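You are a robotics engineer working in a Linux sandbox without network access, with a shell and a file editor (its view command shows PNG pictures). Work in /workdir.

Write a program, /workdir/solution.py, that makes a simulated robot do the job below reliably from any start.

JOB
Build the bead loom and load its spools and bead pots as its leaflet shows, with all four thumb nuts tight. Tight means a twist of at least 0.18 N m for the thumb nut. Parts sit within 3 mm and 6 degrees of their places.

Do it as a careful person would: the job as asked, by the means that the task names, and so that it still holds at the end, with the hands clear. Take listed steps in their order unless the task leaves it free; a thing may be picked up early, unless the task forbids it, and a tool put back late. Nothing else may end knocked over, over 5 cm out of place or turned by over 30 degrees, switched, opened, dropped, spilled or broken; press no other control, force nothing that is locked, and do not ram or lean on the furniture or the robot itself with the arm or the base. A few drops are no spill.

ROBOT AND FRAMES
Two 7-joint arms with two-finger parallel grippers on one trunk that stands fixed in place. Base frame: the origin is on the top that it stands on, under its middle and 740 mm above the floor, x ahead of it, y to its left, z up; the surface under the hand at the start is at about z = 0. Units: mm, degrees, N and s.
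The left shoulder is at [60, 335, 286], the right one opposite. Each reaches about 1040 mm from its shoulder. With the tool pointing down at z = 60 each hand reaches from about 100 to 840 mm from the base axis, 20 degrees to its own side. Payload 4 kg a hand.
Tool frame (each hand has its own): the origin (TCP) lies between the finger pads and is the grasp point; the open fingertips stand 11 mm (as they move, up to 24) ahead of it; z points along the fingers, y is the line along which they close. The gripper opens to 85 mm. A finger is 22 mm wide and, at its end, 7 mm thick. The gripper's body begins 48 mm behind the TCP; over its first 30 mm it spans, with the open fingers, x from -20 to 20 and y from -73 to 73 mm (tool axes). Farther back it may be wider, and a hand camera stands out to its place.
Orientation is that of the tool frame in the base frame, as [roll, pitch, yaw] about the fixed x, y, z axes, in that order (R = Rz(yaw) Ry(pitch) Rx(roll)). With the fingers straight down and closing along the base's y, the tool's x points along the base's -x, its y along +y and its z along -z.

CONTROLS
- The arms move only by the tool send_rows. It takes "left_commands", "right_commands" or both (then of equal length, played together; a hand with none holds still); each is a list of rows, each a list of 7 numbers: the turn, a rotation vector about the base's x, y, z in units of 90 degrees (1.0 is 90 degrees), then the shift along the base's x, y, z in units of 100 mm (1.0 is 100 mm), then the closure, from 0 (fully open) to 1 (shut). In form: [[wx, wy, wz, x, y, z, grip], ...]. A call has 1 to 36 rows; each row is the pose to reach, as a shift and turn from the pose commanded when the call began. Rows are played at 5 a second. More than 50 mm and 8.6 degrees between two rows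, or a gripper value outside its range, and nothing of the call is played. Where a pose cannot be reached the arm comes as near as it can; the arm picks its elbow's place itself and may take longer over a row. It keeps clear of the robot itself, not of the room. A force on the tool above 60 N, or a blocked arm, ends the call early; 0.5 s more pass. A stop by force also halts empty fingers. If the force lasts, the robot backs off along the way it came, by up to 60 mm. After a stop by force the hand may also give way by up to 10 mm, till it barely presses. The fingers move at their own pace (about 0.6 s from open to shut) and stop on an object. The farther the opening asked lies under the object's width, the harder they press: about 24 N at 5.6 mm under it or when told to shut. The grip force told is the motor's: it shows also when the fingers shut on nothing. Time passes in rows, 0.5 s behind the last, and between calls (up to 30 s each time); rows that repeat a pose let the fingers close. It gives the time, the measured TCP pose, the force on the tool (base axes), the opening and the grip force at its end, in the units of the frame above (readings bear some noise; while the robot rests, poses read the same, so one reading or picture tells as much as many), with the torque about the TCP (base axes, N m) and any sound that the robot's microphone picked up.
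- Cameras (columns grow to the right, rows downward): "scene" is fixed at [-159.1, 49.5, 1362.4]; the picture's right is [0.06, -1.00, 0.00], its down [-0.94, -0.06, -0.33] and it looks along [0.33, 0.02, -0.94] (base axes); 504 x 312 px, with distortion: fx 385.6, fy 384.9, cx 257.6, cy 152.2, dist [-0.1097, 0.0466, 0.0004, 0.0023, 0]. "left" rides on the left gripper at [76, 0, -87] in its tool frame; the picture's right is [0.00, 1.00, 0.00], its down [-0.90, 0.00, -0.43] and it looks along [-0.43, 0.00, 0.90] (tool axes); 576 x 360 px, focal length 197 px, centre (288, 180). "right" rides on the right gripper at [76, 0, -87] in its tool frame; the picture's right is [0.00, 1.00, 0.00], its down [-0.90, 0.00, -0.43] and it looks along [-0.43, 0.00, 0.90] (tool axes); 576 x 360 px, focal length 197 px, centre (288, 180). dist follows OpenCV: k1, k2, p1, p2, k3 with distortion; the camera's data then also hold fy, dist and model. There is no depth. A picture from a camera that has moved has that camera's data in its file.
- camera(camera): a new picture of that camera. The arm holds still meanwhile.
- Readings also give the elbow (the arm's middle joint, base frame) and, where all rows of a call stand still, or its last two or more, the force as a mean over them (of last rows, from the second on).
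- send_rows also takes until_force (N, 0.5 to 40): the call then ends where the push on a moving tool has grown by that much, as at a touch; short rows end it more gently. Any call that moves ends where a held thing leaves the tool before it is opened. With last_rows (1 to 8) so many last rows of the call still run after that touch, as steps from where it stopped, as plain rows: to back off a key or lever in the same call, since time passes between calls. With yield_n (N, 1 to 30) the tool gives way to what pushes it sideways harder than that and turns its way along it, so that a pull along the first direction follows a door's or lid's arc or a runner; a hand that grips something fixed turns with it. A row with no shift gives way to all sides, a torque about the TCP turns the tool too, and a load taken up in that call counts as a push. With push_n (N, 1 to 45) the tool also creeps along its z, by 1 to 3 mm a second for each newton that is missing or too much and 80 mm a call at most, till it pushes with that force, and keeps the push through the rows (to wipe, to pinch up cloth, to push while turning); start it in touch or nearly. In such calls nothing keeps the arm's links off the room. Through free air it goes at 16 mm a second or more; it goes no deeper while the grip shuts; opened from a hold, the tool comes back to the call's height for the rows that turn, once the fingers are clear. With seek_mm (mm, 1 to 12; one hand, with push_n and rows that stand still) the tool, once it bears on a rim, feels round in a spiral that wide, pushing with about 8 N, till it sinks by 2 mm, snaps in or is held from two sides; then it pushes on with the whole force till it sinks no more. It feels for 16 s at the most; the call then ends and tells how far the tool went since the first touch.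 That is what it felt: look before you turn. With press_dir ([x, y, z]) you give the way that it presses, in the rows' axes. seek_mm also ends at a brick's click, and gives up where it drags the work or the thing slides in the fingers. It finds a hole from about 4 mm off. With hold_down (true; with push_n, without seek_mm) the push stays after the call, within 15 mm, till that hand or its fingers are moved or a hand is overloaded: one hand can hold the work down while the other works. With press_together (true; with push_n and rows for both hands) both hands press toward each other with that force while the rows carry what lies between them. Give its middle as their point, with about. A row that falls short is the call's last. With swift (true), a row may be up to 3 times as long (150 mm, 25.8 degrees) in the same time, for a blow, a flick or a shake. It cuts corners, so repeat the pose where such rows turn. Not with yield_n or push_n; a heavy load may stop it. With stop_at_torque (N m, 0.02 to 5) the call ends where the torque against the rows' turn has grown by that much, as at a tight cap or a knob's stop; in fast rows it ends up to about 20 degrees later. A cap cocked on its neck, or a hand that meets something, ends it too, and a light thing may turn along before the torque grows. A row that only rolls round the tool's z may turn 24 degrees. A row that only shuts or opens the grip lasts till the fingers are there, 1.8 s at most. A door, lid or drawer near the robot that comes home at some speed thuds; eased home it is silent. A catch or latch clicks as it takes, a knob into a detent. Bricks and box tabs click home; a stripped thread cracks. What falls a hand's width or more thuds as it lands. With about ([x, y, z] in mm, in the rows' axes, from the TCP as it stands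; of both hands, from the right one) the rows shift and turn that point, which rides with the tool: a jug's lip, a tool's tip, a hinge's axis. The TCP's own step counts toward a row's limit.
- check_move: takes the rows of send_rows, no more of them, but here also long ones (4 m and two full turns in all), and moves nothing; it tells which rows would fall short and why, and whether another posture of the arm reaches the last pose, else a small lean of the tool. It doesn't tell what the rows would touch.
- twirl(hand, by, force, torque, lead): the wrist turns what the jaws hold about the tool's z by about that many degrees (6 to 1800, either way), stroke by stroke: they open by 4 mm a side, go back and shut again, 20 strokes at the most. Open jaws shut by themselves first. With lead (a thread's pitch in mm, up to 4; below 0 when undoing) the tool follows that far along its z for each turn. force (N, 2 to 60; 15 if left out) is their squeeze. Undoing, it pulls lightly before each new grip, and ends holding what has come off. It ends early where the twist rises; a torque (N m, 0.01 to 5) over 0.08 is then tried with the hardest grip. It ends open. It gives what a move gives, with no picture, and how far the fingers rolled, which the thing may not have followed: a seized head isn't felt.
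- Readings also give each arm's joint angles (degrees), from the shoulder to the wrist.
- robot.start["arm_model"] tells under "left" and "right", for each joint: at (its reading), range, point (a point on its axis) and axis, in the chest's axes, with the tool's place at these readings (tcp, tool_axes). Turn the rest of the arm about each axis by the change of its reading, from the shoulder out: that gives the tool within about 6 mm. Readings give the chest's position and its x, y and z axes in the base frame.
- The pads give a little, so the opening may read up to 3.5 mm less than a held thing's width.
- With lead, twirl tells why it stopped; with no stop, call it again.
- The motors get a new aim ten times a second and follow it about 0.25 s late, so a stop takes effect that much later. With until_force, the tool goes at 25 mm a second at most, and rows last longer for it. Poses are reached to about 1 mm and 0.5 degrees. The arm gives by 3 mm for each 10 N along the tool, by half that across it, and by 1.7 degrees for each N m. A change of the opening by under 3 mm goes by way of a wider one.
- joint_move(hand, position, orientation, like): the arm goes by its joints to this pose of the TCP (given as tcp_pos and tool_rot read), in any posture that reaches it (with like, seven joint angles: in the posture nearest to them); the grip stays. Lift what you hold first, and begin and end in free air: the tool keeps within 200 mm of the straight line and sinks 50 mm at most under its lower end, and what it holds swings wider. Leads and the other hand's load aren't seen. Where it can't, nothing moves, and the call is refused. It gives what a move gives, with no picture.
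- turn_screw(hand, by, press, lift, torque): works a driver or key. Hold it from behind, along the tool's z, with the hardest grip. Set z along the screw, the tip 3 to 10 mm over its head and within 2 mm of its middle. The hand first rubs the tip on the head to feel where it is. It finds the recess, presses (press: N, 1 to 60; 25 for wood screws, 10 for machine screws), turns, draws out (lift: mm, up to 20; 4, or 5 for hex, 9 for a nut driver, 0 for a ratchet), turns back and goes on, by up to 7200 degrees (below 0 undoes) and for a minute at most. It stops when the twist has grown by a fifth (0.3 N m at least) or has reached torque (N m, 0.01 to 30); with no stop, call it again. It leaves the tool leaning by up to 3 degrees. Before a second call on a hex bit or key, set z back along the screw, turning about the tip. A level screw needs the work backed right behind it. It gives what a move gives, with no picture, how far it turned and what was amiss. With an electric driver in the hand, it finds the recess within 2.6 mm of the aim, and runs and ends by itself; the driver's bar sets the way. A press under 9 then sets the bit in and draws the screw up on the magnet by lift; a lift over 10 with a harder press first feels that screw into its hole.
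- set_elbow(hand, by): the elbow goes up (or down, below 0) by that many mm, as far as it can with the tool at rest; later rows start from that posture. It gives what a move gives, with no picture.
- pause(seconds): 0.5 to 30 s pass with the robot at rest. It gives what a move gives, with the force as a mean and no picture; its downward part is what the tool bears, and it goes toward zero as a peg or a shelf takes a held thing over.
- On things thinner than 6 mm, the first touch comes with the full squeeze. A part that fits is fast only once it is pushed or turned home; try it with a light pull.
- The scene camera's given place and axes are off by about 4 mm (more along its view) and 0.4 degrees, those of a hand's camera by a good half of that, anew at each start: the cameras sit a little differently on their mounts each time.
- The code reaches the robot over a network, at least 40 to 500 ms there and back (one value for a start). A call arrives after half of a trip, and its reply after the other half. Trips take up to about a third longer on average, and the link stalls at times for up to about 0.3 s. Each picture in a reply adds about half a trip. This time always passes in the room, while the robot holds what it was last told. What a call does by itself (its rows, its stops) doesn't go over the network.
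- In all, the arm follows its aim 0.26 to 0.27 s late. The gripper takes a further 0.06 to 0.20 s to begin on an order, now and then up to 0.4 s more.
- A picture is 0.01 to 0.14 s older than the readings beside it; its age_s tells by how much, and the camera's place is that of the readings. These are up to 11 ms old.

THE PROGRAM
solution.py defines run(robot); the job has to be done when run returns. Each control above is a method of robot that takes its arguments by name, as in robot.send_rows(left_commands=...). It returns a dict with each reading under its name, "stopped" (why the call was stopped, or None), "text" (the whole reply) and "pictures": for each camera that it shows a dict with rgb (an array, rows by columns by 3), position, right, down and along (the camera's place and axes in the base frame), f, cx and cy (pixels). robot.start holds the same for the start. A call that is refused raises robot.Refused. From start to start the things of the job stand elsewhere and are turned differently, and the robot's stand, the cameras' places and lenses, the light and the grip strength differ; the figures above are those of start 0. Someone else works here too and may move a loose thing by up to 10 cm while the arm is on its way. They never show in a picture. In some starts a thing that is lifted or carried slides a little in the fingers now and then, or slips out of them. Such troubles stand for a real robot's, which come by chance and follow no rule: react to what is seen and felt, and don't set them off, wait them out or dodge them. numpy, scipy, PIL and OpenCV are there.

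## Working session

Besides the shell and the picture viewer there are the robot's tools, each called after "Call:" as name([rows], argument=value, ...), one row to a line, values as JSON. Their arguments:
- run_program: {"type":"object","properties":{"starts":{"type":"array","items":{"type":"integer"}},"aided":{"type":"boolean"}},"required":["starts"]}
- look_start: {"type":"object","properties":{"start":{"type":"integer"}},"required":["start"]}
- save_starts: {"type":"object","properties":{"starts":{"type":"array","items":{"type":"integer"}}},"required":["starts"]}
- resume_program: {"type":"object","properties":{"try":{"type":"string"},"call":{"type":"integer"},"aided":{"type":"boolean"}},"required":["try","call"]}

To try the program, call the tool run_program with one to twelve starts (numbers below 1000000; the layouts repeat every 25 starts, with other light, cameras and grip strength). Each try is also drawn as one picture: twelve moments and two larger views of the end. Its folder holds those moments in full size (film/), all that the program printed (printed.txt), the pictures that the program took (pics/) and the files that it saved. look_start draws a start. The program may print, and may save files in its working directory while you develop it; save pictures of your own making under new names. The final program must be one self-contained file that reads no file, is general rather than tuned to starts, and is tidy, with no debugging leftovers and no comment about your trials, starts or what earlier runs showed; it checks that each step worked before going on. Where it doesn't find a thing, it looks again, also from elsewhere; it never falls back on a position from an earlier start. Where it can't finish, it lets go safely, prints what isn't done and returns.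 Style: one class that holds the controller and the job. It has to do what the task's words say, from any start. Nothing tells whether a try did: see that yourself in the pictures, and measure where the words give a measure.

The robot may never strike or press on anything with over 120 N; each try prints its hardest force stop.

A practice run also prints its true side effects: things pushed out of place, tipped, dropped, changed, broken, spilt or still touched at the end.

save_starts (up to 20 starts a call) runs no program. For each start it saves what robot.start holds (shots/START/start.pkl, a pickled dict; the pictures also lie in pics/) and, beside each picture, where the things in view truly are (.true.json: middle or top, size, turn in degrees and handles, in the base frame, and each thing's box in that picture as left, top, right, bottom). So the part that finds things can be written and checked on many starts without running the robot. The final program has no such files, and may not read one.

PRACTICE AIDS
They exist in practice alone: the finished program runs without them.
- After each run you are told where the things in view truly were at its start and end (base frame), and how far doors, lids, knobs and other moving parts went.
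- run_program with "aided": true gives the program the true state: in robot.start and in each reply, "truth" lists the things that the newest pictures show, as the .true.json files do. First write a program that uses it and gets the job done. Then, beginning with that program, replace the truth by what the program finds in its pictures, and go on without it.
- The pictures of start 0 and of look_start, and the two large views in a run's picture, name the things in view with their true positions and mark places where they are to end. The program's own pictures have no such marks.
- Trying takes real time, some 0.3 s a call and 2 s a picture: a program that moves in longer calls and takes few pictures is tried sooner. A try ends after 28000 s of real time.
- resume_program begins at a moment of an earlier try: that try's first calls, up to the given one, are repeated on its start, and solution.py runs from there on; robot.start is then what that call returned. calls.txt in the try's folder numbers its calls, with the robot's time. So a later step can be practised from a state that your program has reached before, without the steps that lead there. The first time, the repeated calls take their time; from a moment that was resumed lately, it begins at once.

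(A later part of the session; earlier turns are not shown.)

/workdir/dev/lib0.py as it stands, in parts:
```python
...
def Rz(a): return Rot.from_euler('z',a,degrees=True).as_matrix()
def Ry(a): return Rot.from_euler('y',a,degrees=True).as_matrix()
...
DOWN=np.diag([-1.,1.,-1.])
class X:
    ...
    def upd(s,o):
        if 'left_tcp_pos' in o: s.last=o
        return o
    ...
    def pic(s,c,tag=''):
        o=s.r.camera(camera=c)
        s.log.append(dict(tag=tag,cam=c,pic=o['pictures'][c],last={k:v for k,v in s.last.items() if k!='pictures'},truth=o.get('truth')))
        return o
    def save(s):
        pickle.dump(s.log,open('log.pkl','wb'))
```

View /workdir/v/leafA.png

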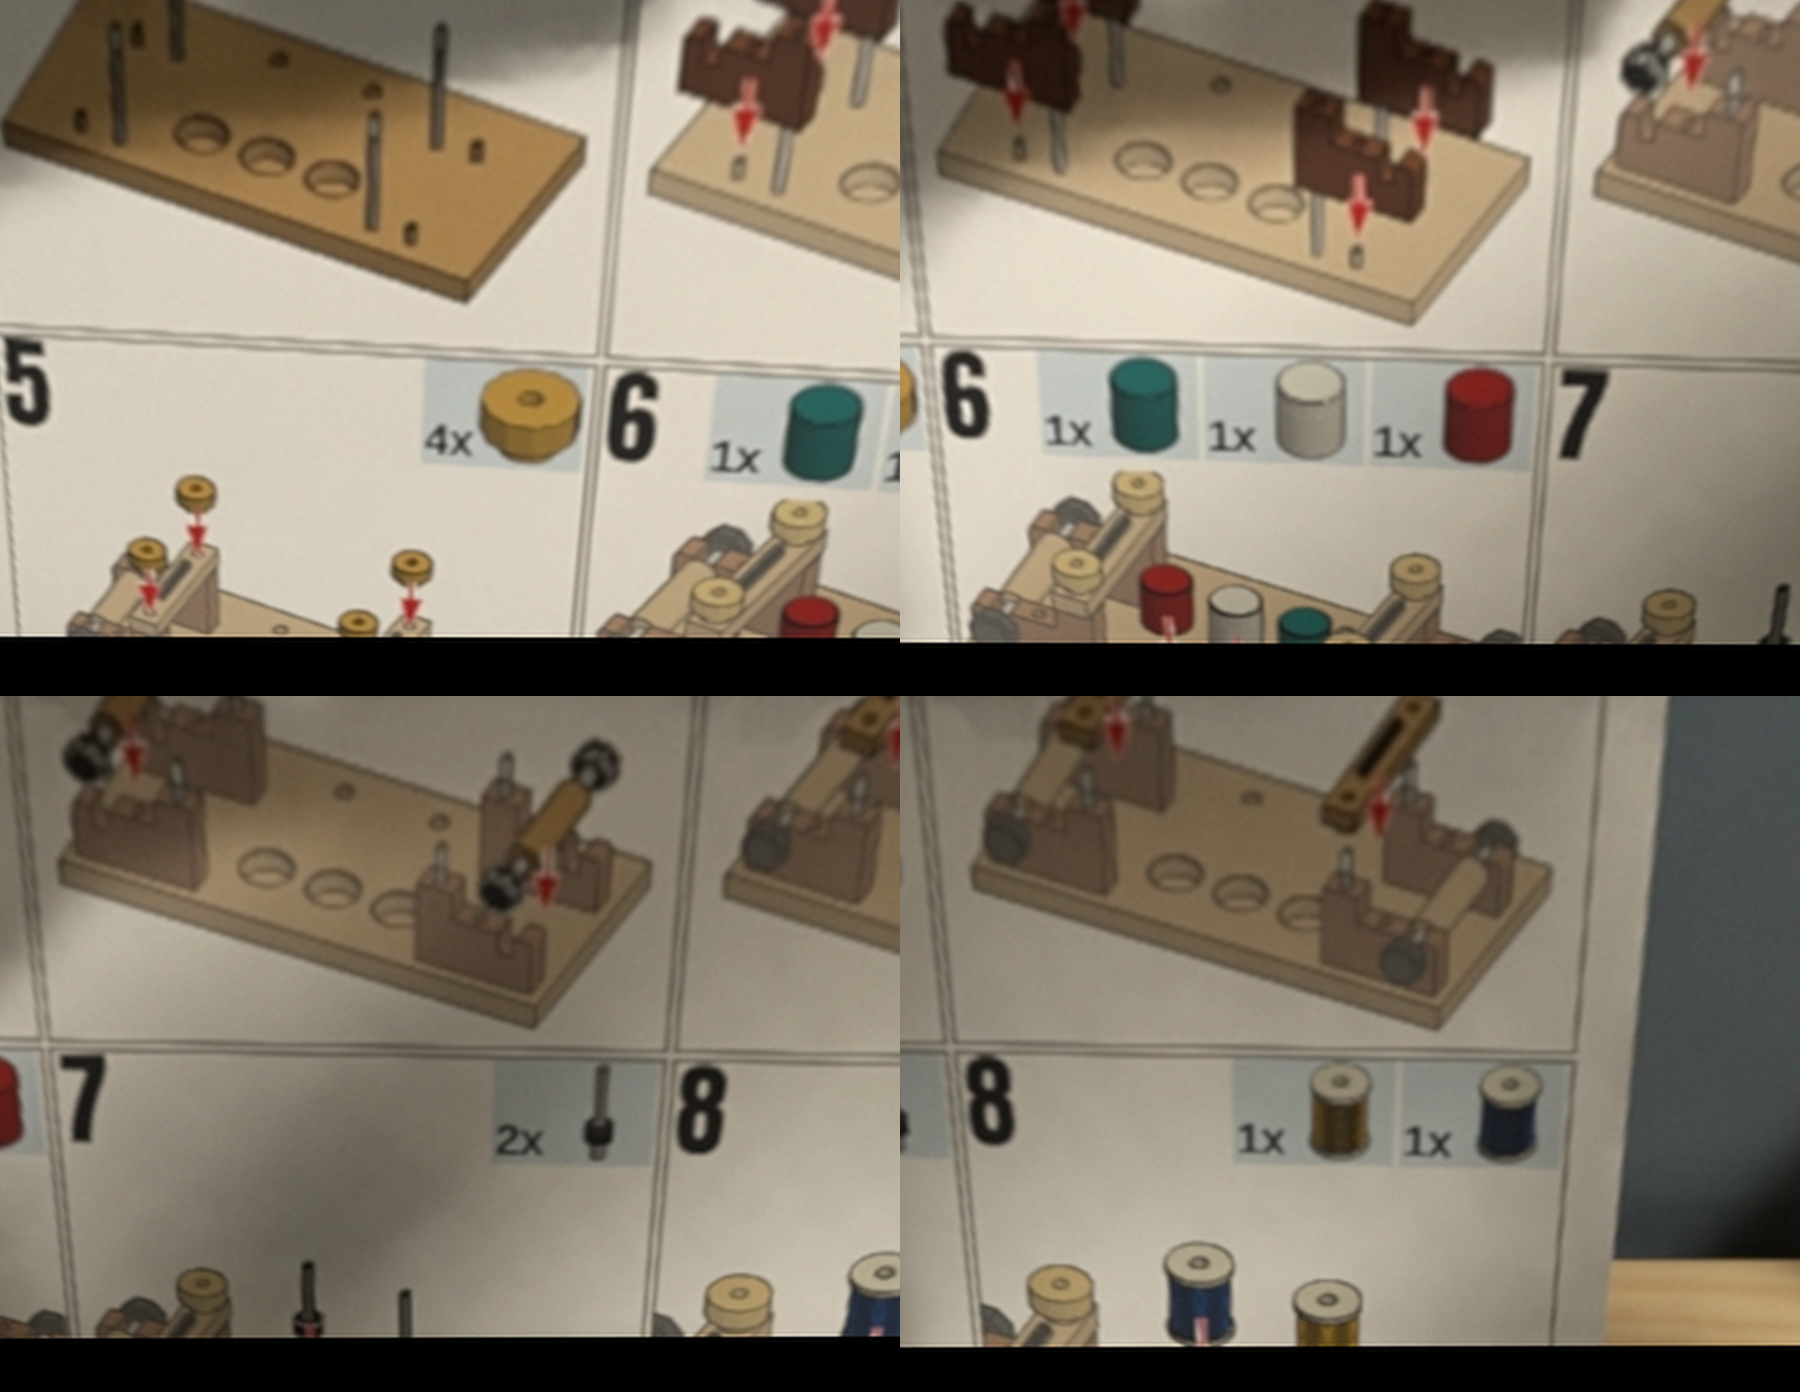

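View /workdir/v/leafB.png

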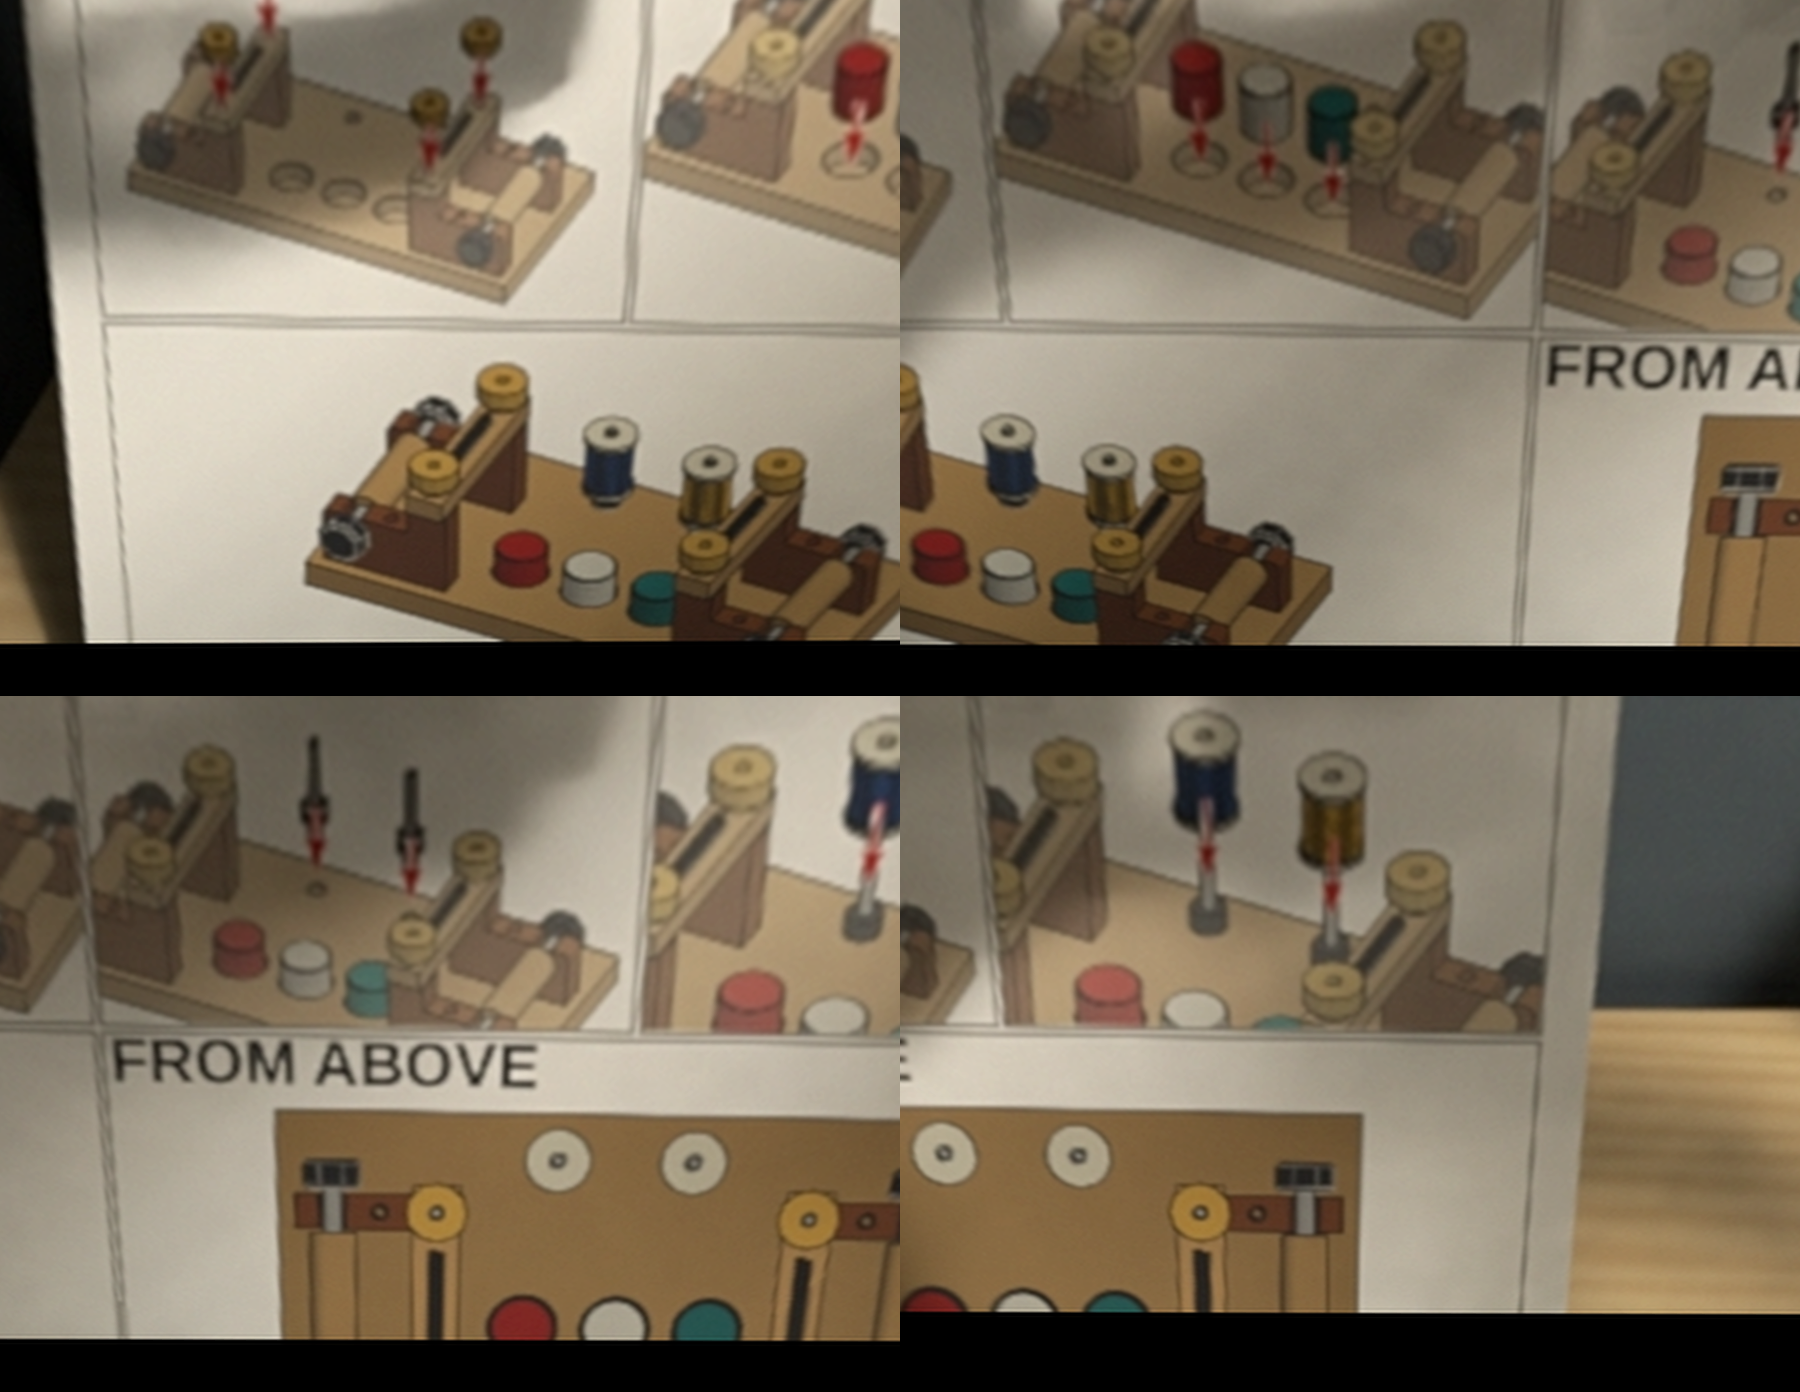

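View /workdir/v/leafC.png

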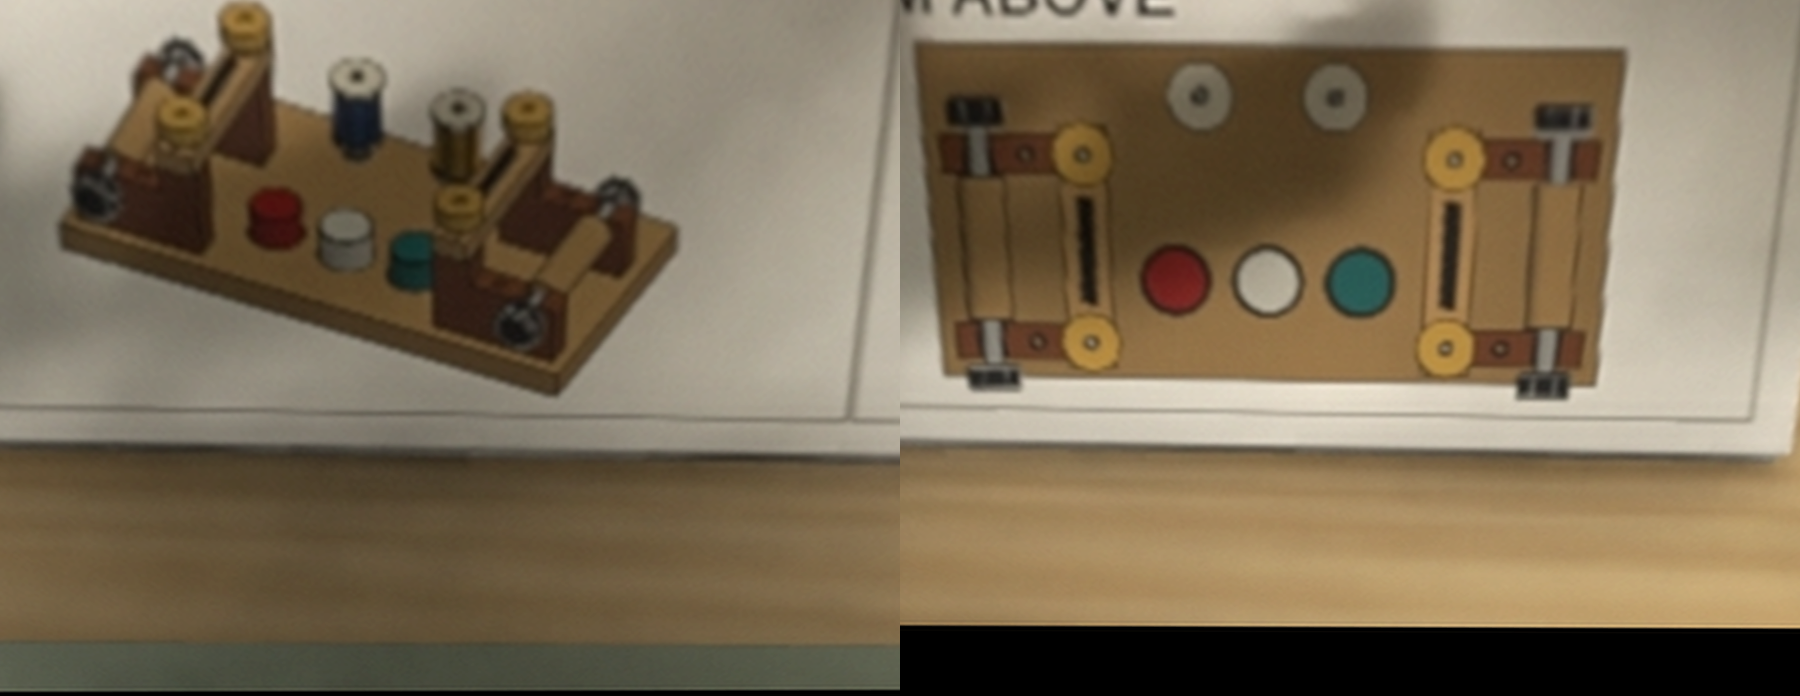

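```bash
cd /workdir; python3 -c "
import pickle,cv2,numpy as np
L=pickle.load(open('runs/004_start0/log.pkl','rb'))
for i in (13,14,16,17):
    im=L[i]['pic']['rgb'][::-1,::-1,::-1]
    cv2.imwrite(f'v/t{i}.png',cv2.resize(im,None,fx=3,fy=3,interpolation=cv2.INTER_CUBIC))
    print([t['name'] for t in L[i]['truth']])
"
```

```text
['loom base', 'loom cheek', 'loom cheek', 'loom cheek', 'loom cheek', 'warp roller', 'comb bar', 'warp roller', 'comb bar', 'blue thread spool', 'yellow thread spool', 'red bead pot', 'white bead pot', 'teal bead pot', 'thumb nut', 'thumb nut']
['loom base', 'loom cheek', 'loom cheek', 'loom cheek', 'loom cheek', 'warp roller', 'comb bar', 'warp roller', 'comb bar', 'spool pin', 'blue thread spool', 'yellow thread spool', 'red bead pot', 'white bead pot', 'teal bead pot', 'thumb nut']
['loom base', 'loom cheek', 'loom cheek', 'loom cheek', 'loom cheek', 'warp roller', 'comb bar', 'warp roller', 'comb bar', 'blue thread spool', 'yellow thread spool', 'red bead pot', 'white bead pot', 'teal bead pot', 'thumb nut', 'thumb nut']
['loom base', 'loom cheek', 'loom cheek', 'loom cheek', 'loom cheek', 'warp roller', 'comb bar', 'warp roller', 'comb bar', 'spool pin', 'blue thread spool', 'yellow thread spool', 'red bead pot', 'white bead pot', 'teal bead pot', 'thumb nut']
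```

View /workdir/v/t14.png

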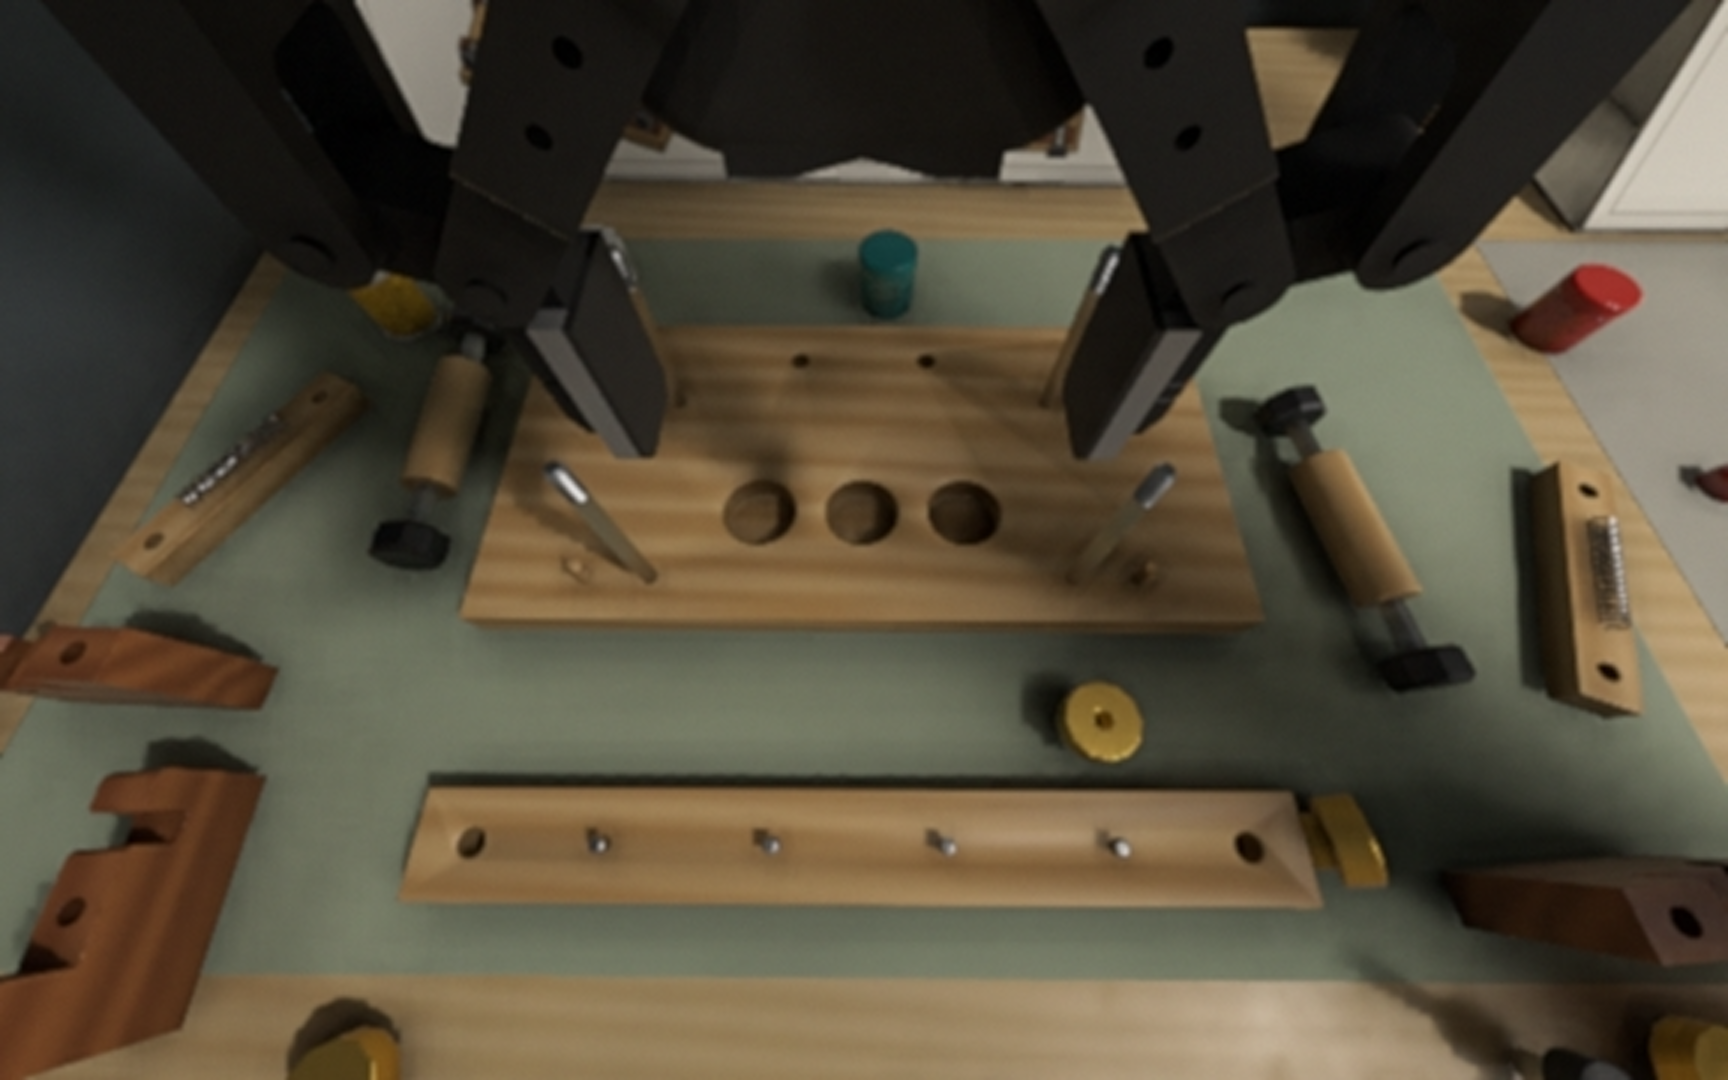

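View /workdir/v/t17.png

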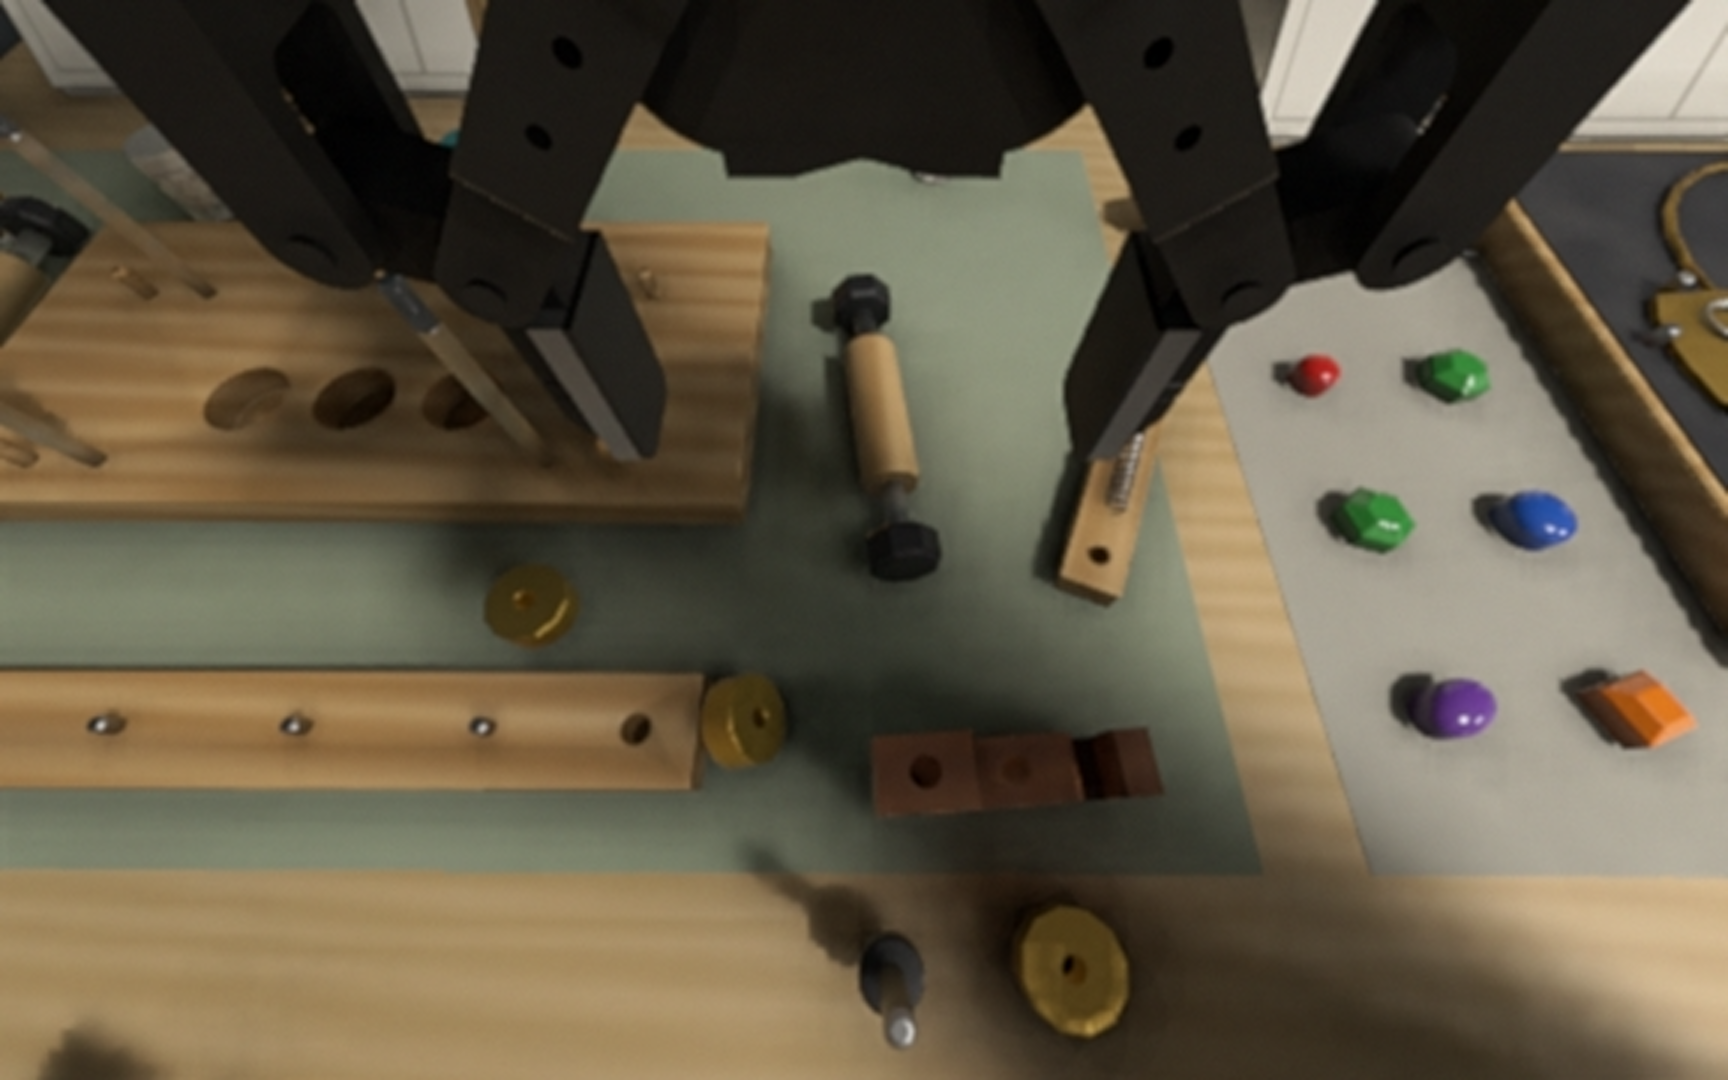

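```bash
cd /workdir; cat > dev/kin0.py <<'EOF'
def skew(v):
    v=np.asarray(v,float); z=np.zeros(v.shape[:-1])
    return np.stack([np.stack([z,-v[...,2],v[...,1]],-1),np.stack([v[...,2],z,-v[...,0]],-1),np.stack([-v[...,1],v[...,0],z],-1)],-2)
def fk(m,q,chest):
    q=np.atleast_2d(q); n=len(q)
    R=np.tile(np.eye(3),(n,1,1)); t=np.tile(np.array(chest,float),(n,1))
    pts=[];axs=[]
    for j in range(7):
        a=np.array(m['axis'][j]); a=a/np.linalg.norm(a); p=np.array(m['point'][j]); K=skew(a)
        th=np.radians(q[:,j]-m['at'][j])[:,None,None]
        Q=np.eye(3)+np.sin(th)*K+(1-np.cos(th))*K@K
        pw=R@p+t; pts.append(pw); axs.append(R@a)
        R=R@Q; t=pw-R@p
    return R@np.array(m['tcp'])+t, R@np.array(m['tool_axes']).T, np.stack(pts,1), np.stack(axs,1)
def ik(m,chest,p,R,q0,iters=40):
    q=np.atleast_2d(np.array(q0,float)).copy(); rng=np.array(m['range']); free=[0,1,3,4,5,6]
    for it in range(iters):
        P,Q,pts,ax=fk(m,q,chest)
        e=np.concatenate([p-P,300*Rot.from_matrix(R@Q.transpose(0,2,1)).as_rotvec()],1)
        J=np.concatenate([np.cross(ax,P[:,None]-pts),300*ax],2).transpose(0,2,1)[:,:,free]
        d=np.linalg.solve(J.transpose(0,2,1)@J+25*np.eye(6),(J.transpose(0,2,1)@e[...,None]))[...,0]
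        d=np.degrees(d); d/=np.maximum(1,np.abs(d).max(1,keepdims=True)/25)
        q[:,free]+=d; q[:,6]=(q[:,6]+180)%360-180
        q[:,:6]=np.clip(q[:,:6],rng[:6,0],rng[:6,1])
    return q,np.linalg.norm(e,axis=1)
EOF
cat > /tmp/t.py <<'EOF'
exec(open('dev/lib0.py').read()); exec(open('dev/kin0.py').read())
np.set_printoptions(precision=1,suppress=True,linewidth=160)
st=pickle.load(open('shots/0/start.pkl','rb')); L=pickle.load(open('runs/004_start0/log.pkl','rb'))
m=st['arm_model']['left']; ch=st['chest position']
for e in L:
    P,Q,pts,ax=fk(m,e['last']['left_joint angles'],ch)
    print(P[0]-e['last']['left_tcp_pos'], pts[0,3]-e['last']['left_elbow'])
for h in ('left','right'):
  for s in (0,1,2):
    m=pickle.load(open(f'shots/{s}/start.pkl','rb'))['arm_model'][h]
    P,Q,pts,ax=fk(m,np.zeros(7),ch); print(h,P,Q.round(2).tolist()); print(np.hstack([pts[0],ax[0]]))
for s in range(28):
    st=pickle.load(open(f'shots/{s}/start.pkl','rb'))
    o=[]
    for h in ('left','right'):
        p=st['pictures'][h]; R=Rot.from_euler('xyz',st[h+'_tool_rot'],degrees=True).as_matrix()
        o+=[p['f'],p['cx'],p['cy'],p['rgb'].shape,R.T@(p['position']-st[h+'_tcp_pos']),(R.T@p['along']).round(3).tolist(),'dist' in p]
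    print(s,*o)
EOF
python3 /tmp/t.py
```

```text
[ 0.2 -0.2  0.4] [ 1.   0.3 -1.2]
[ 0.2 -0.2  0.3] [-0.5 -1.5 -1. ]
[-0.2  0.   0. ] [-0.3 -1.3 -0.3]
[ 0.3 -0.3  0. ] [ 3.6  2.7 -1. ]
[-0.1  0.6 -0.5] [ 1.   1.8 -0.4]
[-0.1 -0.1  0.4] [-2.  -2.8 -2.6]
[-0.2 -0.2  0. ] [-0.7  0.8  3. ]
[-0.5 -1.  -0.6] [-0.1  0.9 -3.4]
[ 0.1 -0.4 -0.2] [ 0.5  1.4 -0.8]
[-0.3 -0.1 -0.4] [ 0.1 -2.2 -0.9]
[-0.2  0.2 -0.1] [ 1.2  1.7 -0.5]
[ 0.2 -0.3  0.1] [-1.1 -0.5  1.2]
[ 0.1 -0.1  0.3] [-3.3  2.2 -1.6]
[ 0.3 -0.8  0.5] [ 2.1 -2.3 -2.2]
[ 0.1 -0.8  0.1] [-2.7 -2.   0.3]
[ 0.  -0.8  0.4] [ 0.4 -0.2  0.2]
[ 0.7 -0.3  0. ] [ 1.5 -2.1  0.6]
[-0.1 -0.5 -0.2] [-3.2 -0.1  1.5]
[ 0.3  0.5 -0.4] [-0.9  0.2  1.4]
left [[  60.   328.5 1330.5]] [[[-1.0, -0.0, 0.0], [0.0, -1.0, 0.0], [0.0, 0.0, 1.0]]]
[[  59.9  329.8  157.5    0.     0.    -1. ]
 [  59.9  335.2  285.8   -0.     1.     0. ]
 [  59.9  341.5  496.3    0.     0.     1. ]
 [  59.9  335.2  706.6   -0.     1.    -0. ]
 [  59.9  328.8  915.    -0.     0.     1. ]
 [  59.9  328.7 1021.     0.     1.    -0. ]
 [  60.   328.5 1188.4    0.     0.     1. ]]
left [[  59.9  328.3 1330.4]] [[[-1.0, -0.0, 0.0], [0.0, -1.0, -0.0], [0.0, -0.0, 1.0]]]
[[  59.9  329.8  157.5    0.     0.    -1. ]
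 [  59.9  335.2  285.8    0.     1.     0. ]
 [  59.9  341.5  496.2   -0.     0.     1. ]
 [  59.9  335.1  706.6    0.     1.    -0. ]
 [  59.9  328.8  915.     0.     0.     1. ]
 [  59.9  328.6 1020.9    0.     1.     0. ]
 [  59.9  328.4 1188.4    0.    -0.     1. ]]
left [[  60.   328.5 1330.4]] [[[-1.0, -0.0, 0.0], [0.0, -1.0, 0.0], [0.0, 0.0, 1.0]]]
[[  59.9  329.8  157.5    0.     0.    -1. ]
 [  59.9  335.2  285.8    0.     1.     0. ]
 [  59.9  341.6  496.2    0.    -0.     1. ]
 [  60.   335.1  706.6    0.     1.    -0. ]
 [  59.9  328.8  915.    -0.    -0.     1. ]
 [  60.   328.7 1020.9   -0.     1.    -0. ]
 [  59.9  328.5 1188.3    0.     0.     1. ]]
right [[  60.  -328.8 1330.5]] [[[-1.0, 0.0, 0.0], [-0.0, -1.0, 0.0], [0.0, 0.0, 1.0]]]
[[  59.9 -330.2  157.5    0.     0.     1. ]
 [  59.9 -335.6  285.8    0.     1.     0. ]
 [  59.9 -342.   496.2   -0.     0.    -1. ]
 [  59.9 -335.6  706.6    0.     1.    -0. ]
 [  59.9 -329.1  915.1   -0.     0.    -1. ]
 [  59.9 -329.  1021.     0.     1.    -0. ]
 [  60.  -328.8 1188.5   -0.    -0.    -1. ]]
right [[  60.  -328.9 1330.4]] [[[-1.0, -0.0, 0.0], [0.0, -1.0, -0.0], [0.0, -0.0, 1.0]]]
[[  59.9 -330.2  157.5    0.     0.     1. ]
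 [  59.9 -335.6  285.8   -0.     1.     0. ]
 [  59.9 -342.   496.2    0.     0.    -1. ]
 [  59.9 -335.6  706.5    0.     1.     0. ]
 [  59.8 -329.3  915.    -0.     0.    -1. ]
 [  59.9 -329.  1020.9    0.     1.     0. ]
 [  59.9 -328.9 1188.4   -0.     0.    -1. ]]
right [[  59.8 -329.  1330.4]] [[[-1.0, -0.0, -0.0], [0.0, -1.0, -0.0], [-0.0, -0.0, 1.0]]]
[[  59.9 -330.2  157.5    0.     0.     1. ]
 [  59.9 -335.6  285.8   -0.     1.     0. ]
 [  59.9 -342.   496.3    0.     0.    -1. ]
 [  59.9 -335.6  706.5   -0.     1.     0. ]
 [  59.9 -329.3  915.     0.     0.    -1. ]
 [  59.8 -329.  1020.9    0.     1.     0. ]
 [  59.8 -328.9 1188.4    0.     0.    -1. ]]
0 196.6 288.0 180.0 (360, 576, 3) [ 76.2   0.7 -87.2] [-0.428, 0.001, 0.904] False 196.6 288.0 180.0 (360, 576, 3) [ 76.   -0.1 -87.1] [-0.429, 0.001, 0.903] False
1 196.6 288.0 180.0 (360, 576, 3) [ 74.8  -0.8 -87.3] [-0.43, 0.0, 0.903] False 196.6 288.0 180.0 (360, 576, 3) [ 75.9   0.1 -86.6] [-0.429, 0.0, 0.903] False
2 196.6 288.0 180.0 (360, 576, 3) [ 76.6  -0.9 -87.1] [-0.432, -0.0, 0.902] False 196.6 288.0 180.0 (360, 576, 3) [ 75.7   0.2 -86.9] [-0.431, 0.0, 0.902] False
3 196.6 288.0 180.0 (360, 576, 3) [ 74.8   0.5 -87.1] [-0.431, -0.0, 0.902] False 196.6 288.0 180.0 (360, 576, 3) [ 75.9   0.  -86.7] [-0.431, 0.0, 0.902] False
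4 196.6 288.0 180.0 (360, 576, 3) [ 76.8  -0.3 -86.9] [-0.431, -0.001, 0.902] False 196.6 288.0 180.0 (360, 576, 3) [ 75.4   0.  -86.7] [-0.43, -0.0, 0.903] False
5 196.6 288.0 180.0 (360, 576, 3) [ 76.5  -0.7 -87.2] [-0.43, 0.0, 0.903] False 196.6 288.0 180.0 (360, 576, 3) [ 75.6   0.2 -86.7] [-0.43, 0.0, 0.903] False
6 196.6 288.0 180.0 (360, 576, 3) [ 76.8  -0.6 -87.2] [-0.431, 0.001, 0.902] False 196.6 288.0 180.0 (360, 576, 3) [ 75.3  -0.3 -86.8] [-0.431, 0.002, 0.902] False
7 196.6 288.0 180.0 (360, 576, 3) [ 74.6  -0.9 -87.2] [-0.43, -0.0, 0.903] False 196.6 288.0 180.0 (360, 576, 3) [ 75.7  -0.1 -86.6] [-0.43, 0.0, 0.903] False
8 196.6 288.0 180.0 (360, 576, 3) [ 74.5   0.3 -87.2] [-0.429, -0.0, 0.903] False 196.6 288.0 180.0 (360, 576, 3) [ 75.9  -0.2 -86.7] [-0.429, -0.0, 0.903] False
9 196.6 288.0 180.0 (360, 576, 3) [ 77.2   0.1 -87. ] [-0.43, 0.0, 0.903] False 196.6 288.0 180.0 (360, 576, 3) [ 75.5   0.1 -86.4] [-0.43, 0.0, 0.903] False
10 196.6 288.0 180.0 (360, 576, 3) [ 76.6   0.7 -87.1] [-0.431, 0.001, 0.902] False 196.6 288.0 180.0 (360, 576, 3) [ 75.6  -0.4 -86.5] [-0.43, -0.001, 0.903] False
11 196.6 288.0 180.0 (360, 576, 3) [ 76.6  -0.8 -87.1] [-0.43, -0.001, 0.903] False 196.6 288.0 180.0 (360, 576, 3) [ 75.5  -0.1 -86.3] [-0.43, -0.001, 0.903] False
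12 196.6 288.0 180.0 (360, 576, 3) [ 77.   -1.  -87.1] [-0.431, 0.0, 0.902] False 196.6 288.0 180.0 (360, 576, 3) [ 75.9   0.  -86.8] [-0.431, 0.0, 0.902] False
13 196.6 288.0 180.0 (360, 576, 3) [ 75.7   1.5 -87.1] [-0.43, -0.0, 0.903] False 196.6 288.0 180.0 (360, 576, 3) [ 75.7  -0.5 -86.6] [-0.43, -0.0, 0.903] False
14 196.6 288.0 180.0 (360, 576, 3) [ 76.    1.  -87.1] [-0.43, -0.001, 0.903] False 196.6 288.0 180.0 (360, 576, 3) [ 75.6  -0.1 -86.4] [-0.43, -0.0, 0.903] False
15 196.6 288.0 180.0 (360, 576, 3) [ 76.2   1.1 -87.1] [-0.431, 0.001, 0.902] False 196.6 288.0 180.0 (360, 576, 3) [ 75.4  -0.3 -86.9] [-0.431, 0.001, 0.902] False
16 196.6 288.0 180.0 (360, 576, 3) [ 75.   1. -87.] [-0.431, 0.001, 0.902] False 196.6 288.0 180.0 (360, 576, 3) [ 75.5  -0.2 -86.7] [-0.431, 0.001, 0.902] False
17 196.6 288.0 180.0 (360, 576, 3) [ 75.4  -0.7 -87.2] [-0.43, 0.001, 0.903] False 196.6 288.0 180.0 (360, 576, 3) [ 75.6   0.1 -86.7] [-0.43, 0.001, 0.903] False
18 196.6 288.0 180.0 (360, 576, 3) [ 77.1   0.7 -87.2] [-0.43, 0.0, 0.903] False 196.6 288.0 180.0 (360, 576, 3) [ 75.6  -0.1 -86.6] [-0.43, 0.001, 0.903] False
19 196.6 288.0 180.0 (360, 576, 3) [ 76.6  -0.8 -87.2] [-0.431, -0.0, 0.902] False 196.6 288.0 180.0 (360, 576, 3) [ 75.3   0.  -86.8] [-0.431, -0.0, 0.902] False
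20 196.6 288.0 180.0 (360, 576, 3) [ 74.6   1.  -87.3] [-0.43, 0.001, 0.903] False 196.6 288.0 180.0 (360, 576, 3) [ 75.7   0.  -86.7] [-0.43, 0.001, 0.903] False
21 196.6 288.0 180.0 (360, 576, 3) [ 74.7   0.3 -87.1] [-0.431, -0.001, 0.902] False 196.6 288.0 180.0 (360, 576, 3) [ 75.9  -0.1 -86.7] [-0.431, -0.001, 0.902] False
22 196.6 288.0 180.0 (360, 576, 3) [ 74.5  -0.3 -87. ] [-0.43, 0.001, 0.903] False 196.6 288.0 180.0 (360, 576, 3) [ 75.8   0.2 -86.5] [-0.43, 0.001, 0.903] False
23 196.6 288.0 180.0 (360, 576, 3) [ 76.9  -0.7 -86.9] [-0.43, -0.001, 0.903] False 196.6 288.0 180.0 (360, 576, 3) [ 75.5  -0.2 -86.7] [-0.43, -0.0, 0.903] False
24 196.6 288.0 180.0 (360, 576, 3) [ 76.6  -1.1 -87.2] [-0.43, 0.001, 0.903] False 196.6 288.0 180.0 (360, 576, 3) [ 75.4   0.3 -86.5] [-0.429, 0.001, 0.903] False
25 196.6 288.0 180.0 (360, 576, 3) [ 76.2   0.9 -87. ] [-0.43, 0.001, 0.903] False 196.6 288.0 180.0 (360, 576, 3) [ 75.8  -0.2 -86.7] [-0.43, 0.001, 0.903] False
26 196.6 288.0 180.0 (360, 576, 3) [ 75.3  -1.2 -87.2] [-0.431, 0.001, 0.902] False 196.6 288.0 180.0 (360, 576, 3) [ 75.9   0.1 -86.7] [-0.431, 0.001, 0.902] False
27 196.6 288.0 180.0 (360, 576, 3) [ 76.8   0.4 -87.2] [-0.43, -0.0, 0.903] False 196.6 288.0 180.0 (360, 576, 3) [ 75.4  -0.1 -86.6] [-0.43, -0.0, 0.903] False
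```

```bash
cd /workdir; cat > /tmp/t.py <<'EOF'
exec(open('dev/lib0.py').read()); exec(open('dev/kin0.py').read())
np.set_printoptions(precision=2,suppress=True,linewidth=160)
st=pickle.load(open('shots/1/start.pkl','rb'))
m=st['arm_model']['left']; ch=st['chest position']
for p in ([359,205,130],[300,205,130],[186,-46,60],[263,-13,60],[264,307,60],[361,468,60]):
  for yaw in (0,):
    q0=np.array([[0,30,q3,100,0,60,0] for q3 in (-60,-30,0,30,60)],float)
    q0[:,0]=-np.degrees(np.arctan2(p[1]-335,p[0]-60))
    q,e=ik(m,ch,np.array(p,float),Rz(yaw)@DOWN,q0)
    print(p,yaw); print(np.hstack([q,e[:,None],fk(m,q,ch)[2][:,3]]))
EOF
python3 /tmp/t.py
cat > dev/e2.py <<'EOF'
def jm(x,h,p,R,q3=0):
    m=x.r.start['arm_model'][h]; ch=x.r.start['chest position']; sg=1 if h=='left' else -1
    q0=np.array([-sg*np.degrees(np.arctan2(p[1]-335*sg,p[0]-60)),30,q3,100,0,60,0])
    q,e=ik(m,ch,np.array(p,float),R,q0)
    if e[0]>1: print('unreach',p,e); return False
    try:
        o=x.upd(x.r.joint_move(hand=h,position=[float(v) for v in p],orientation=[float(v) for v in Rot.from_matrix(R).as_euler('xyz',degrees=True)],like=[float(v) for v in q[0]]))
    except x.r.Refused as ex:
        print('refused',p,ex); return False
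    print(h,np.round(p,1),q[0].round(1),o[h+'_joint angles'],o[h+'_tcp_pos'],o['clock'],o['stopped'])
    return True
def run(robot):
    x=X(robot); t0=time.time()
    def view(h,c,yaw,z,tilt=0,back=45):
        R=Rz(yaw)@Ry(-tilt)@DOWN
        a=R@np.array([-0.25,0,0.968])
        cam=np.array(c,float)-a*z
        p=cam-R@np.array([76,0,-87.])
        if p[2]<85: print('low',p); return
        if jm(x,h,p,R):
            x.upd(robot.pause(seconds=0.5)); x.pic(h,f'{c},{yaw},{z},{tilt}')
    jm(x,'right',[400,-300,330],DOWN)
    print(x.last['text'])
    for yaw in (0,-60,-120,180,120,60):
        view('left',[359,205,14],yaw,250)
    for yaw in (0,-90,180,90):
        view('left',[359,130,14],yaw,215)
    for yaw in (90,180,-90,0):
        view('left',[359,280,14],yaw,215)
    for c in ([473,121,20],[467,190,20],[361,468,10],[332,385,10]):
        for yaw in (0,-70,180,100): view('left',c,yaw,215 if c[0]<400 and c[1]<400 else 180)
    print(x.last['text'])
    jm(x,'left',[400,400,330],DOWN)
    for c in ([263,-13,30],[186,-46,30],[356,-53,20],[451,-69,10],[219,205,10]):
        for yaw in (0,90,180,-90): view('right',c,yaw,170)
    for yaw in (0,-60,-120,180,120,60):
        view('right',[359,205,14],yaw,250)
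    x.save(); print(time.time()-t0)
EOF
cat dev/lib0.py dev/kin0.py dev/e2.py > solution.py
```

```text
[359, 205, 130] 0
[[ -21.16   30.99  -60.    122.41   37.29   47.41  117.85    0.    254.53  414.36  649.4 ]
 [  -1.23   20.96  -30.    122.99   16.24   39.79  140.28    0.    207.38  339.33  679.88]
 [  22.44   17.9     0.    123.81    0.01   38.29  157.54    0.    181.6   285.54  686.21]
 [  46.29   19.05   30.    124.63  -14.8    39.66  173.83    0.    161.49  232.83  682.49]
 [  67.3    26.08   60.    125.26  -32.11   45.73 -166.38    0.    141.2   158.07  661.31]]
[300, 205, 130] 0
[[ -19.99   23.38  -60.    131.19   31.54   41.08  117.33    0.    209.2   393.29  674.25]
 [   1.94   14.9   -30.    131.77   12.68   35.91  138.57    0.    165.29  332.59  693.25]
 [  27.22   12.37    0.    132.58    0.01   35.05  152.77    0.    142.59  293.51  696.82]
 [  52.57   12.99   30.    133.4   -11.06   35.81  165.79    0.    124.3   256.22  695.1 ]
 [  75.49   18.13   60.    134.02  -25.09   39.43 -176.89    0.    102.41  200.32  683.98]]
[186, -46, 60] 0
[[ 33.45  50.78 -60.   113.52  57.64  52.59  55.14   0.   333.72 159.3  556.18]
 [ 50.33  37.64 -30.   114.11  31.09  36.28  79.18   0.   227.17 138.09 620.96]
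 [ 71.26  33.41   0.   114.94   0.02  31.65 108.72   0.   139.46 112.31 637.06]
 [ 92.44  35.74  30.   115.78 -29.74  36.05 137.45   0.    55.61  81.6  625.49]
 [110.4   46.43  60.   116.41 -53.98  50.87 160.6    0.   -39.55  37.7  571.83]]
[263, -13, 60] 0
[[ 21.46  50.94 -60.   113.14  57.6   52.8   67.42   0.   363.93 219.63 555.26]
 [ 38.28  37.8  -30.   113.73  31.03  36.5   91.38   0.   264.29 176.59 620.23]
 [ 59.17  33.57   0.   114.56   0.02  31.88 120.81   0.   183.79 132.94 636.42]
 [ 80.31  35.9   30.   115.4  -29.69  36.27 149.44   0.   108.07  85.26 624.77]
 [ 98.22  46.61  60.   116.03 -53.95  51.1  172.52   0.    24.21  22.4  570.87]]
[264, 307, 60] 0
[[ -36.86   35.47  -60.    145.     69.06   32.56   96.6    28.81  246.68  480.52  631.72]
 [ -17.32   24.05  -30.    145.     48.08   15.9   122.55   36.87  219.07  386.03  671.37]
 [   6.05   20.51    0.    145.      0.06   10.58  173.89   47.09  207.16  319.75  679.92]
 [  29.47   21.67   30.    145.    -43.82   15.45 -138.49   56.63  200.89  257.52  675.68]
 [  49.92   29.04   60.    145.    -62.18   28.37 -114.31   61.72  201.17  175.52  651.  ]]
[361, 468, 60] 0
[[ -65.34   45.45  -60.    125.59   59.53   45.73  144.91    0.    175.81  602.48  584.98]
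 [ -47.07   32.51  -30.    126.17   33.53   29.13  171.05    0.    207.72  497.82  642.35]
 [ -24.87   28.51    0.    127.01    0.03   24.48 -155.16    0.    239.99  419.29  655.56]
 [  -2.52   30.56   30.    127.85  -31.81   28.82 -122.53    0.    276.25  345.72  646.49]
 [  16.69   40.61   60.    128.48  -55.2    43.35  -97.65    0.    328.85  258.34  601.64]]
```

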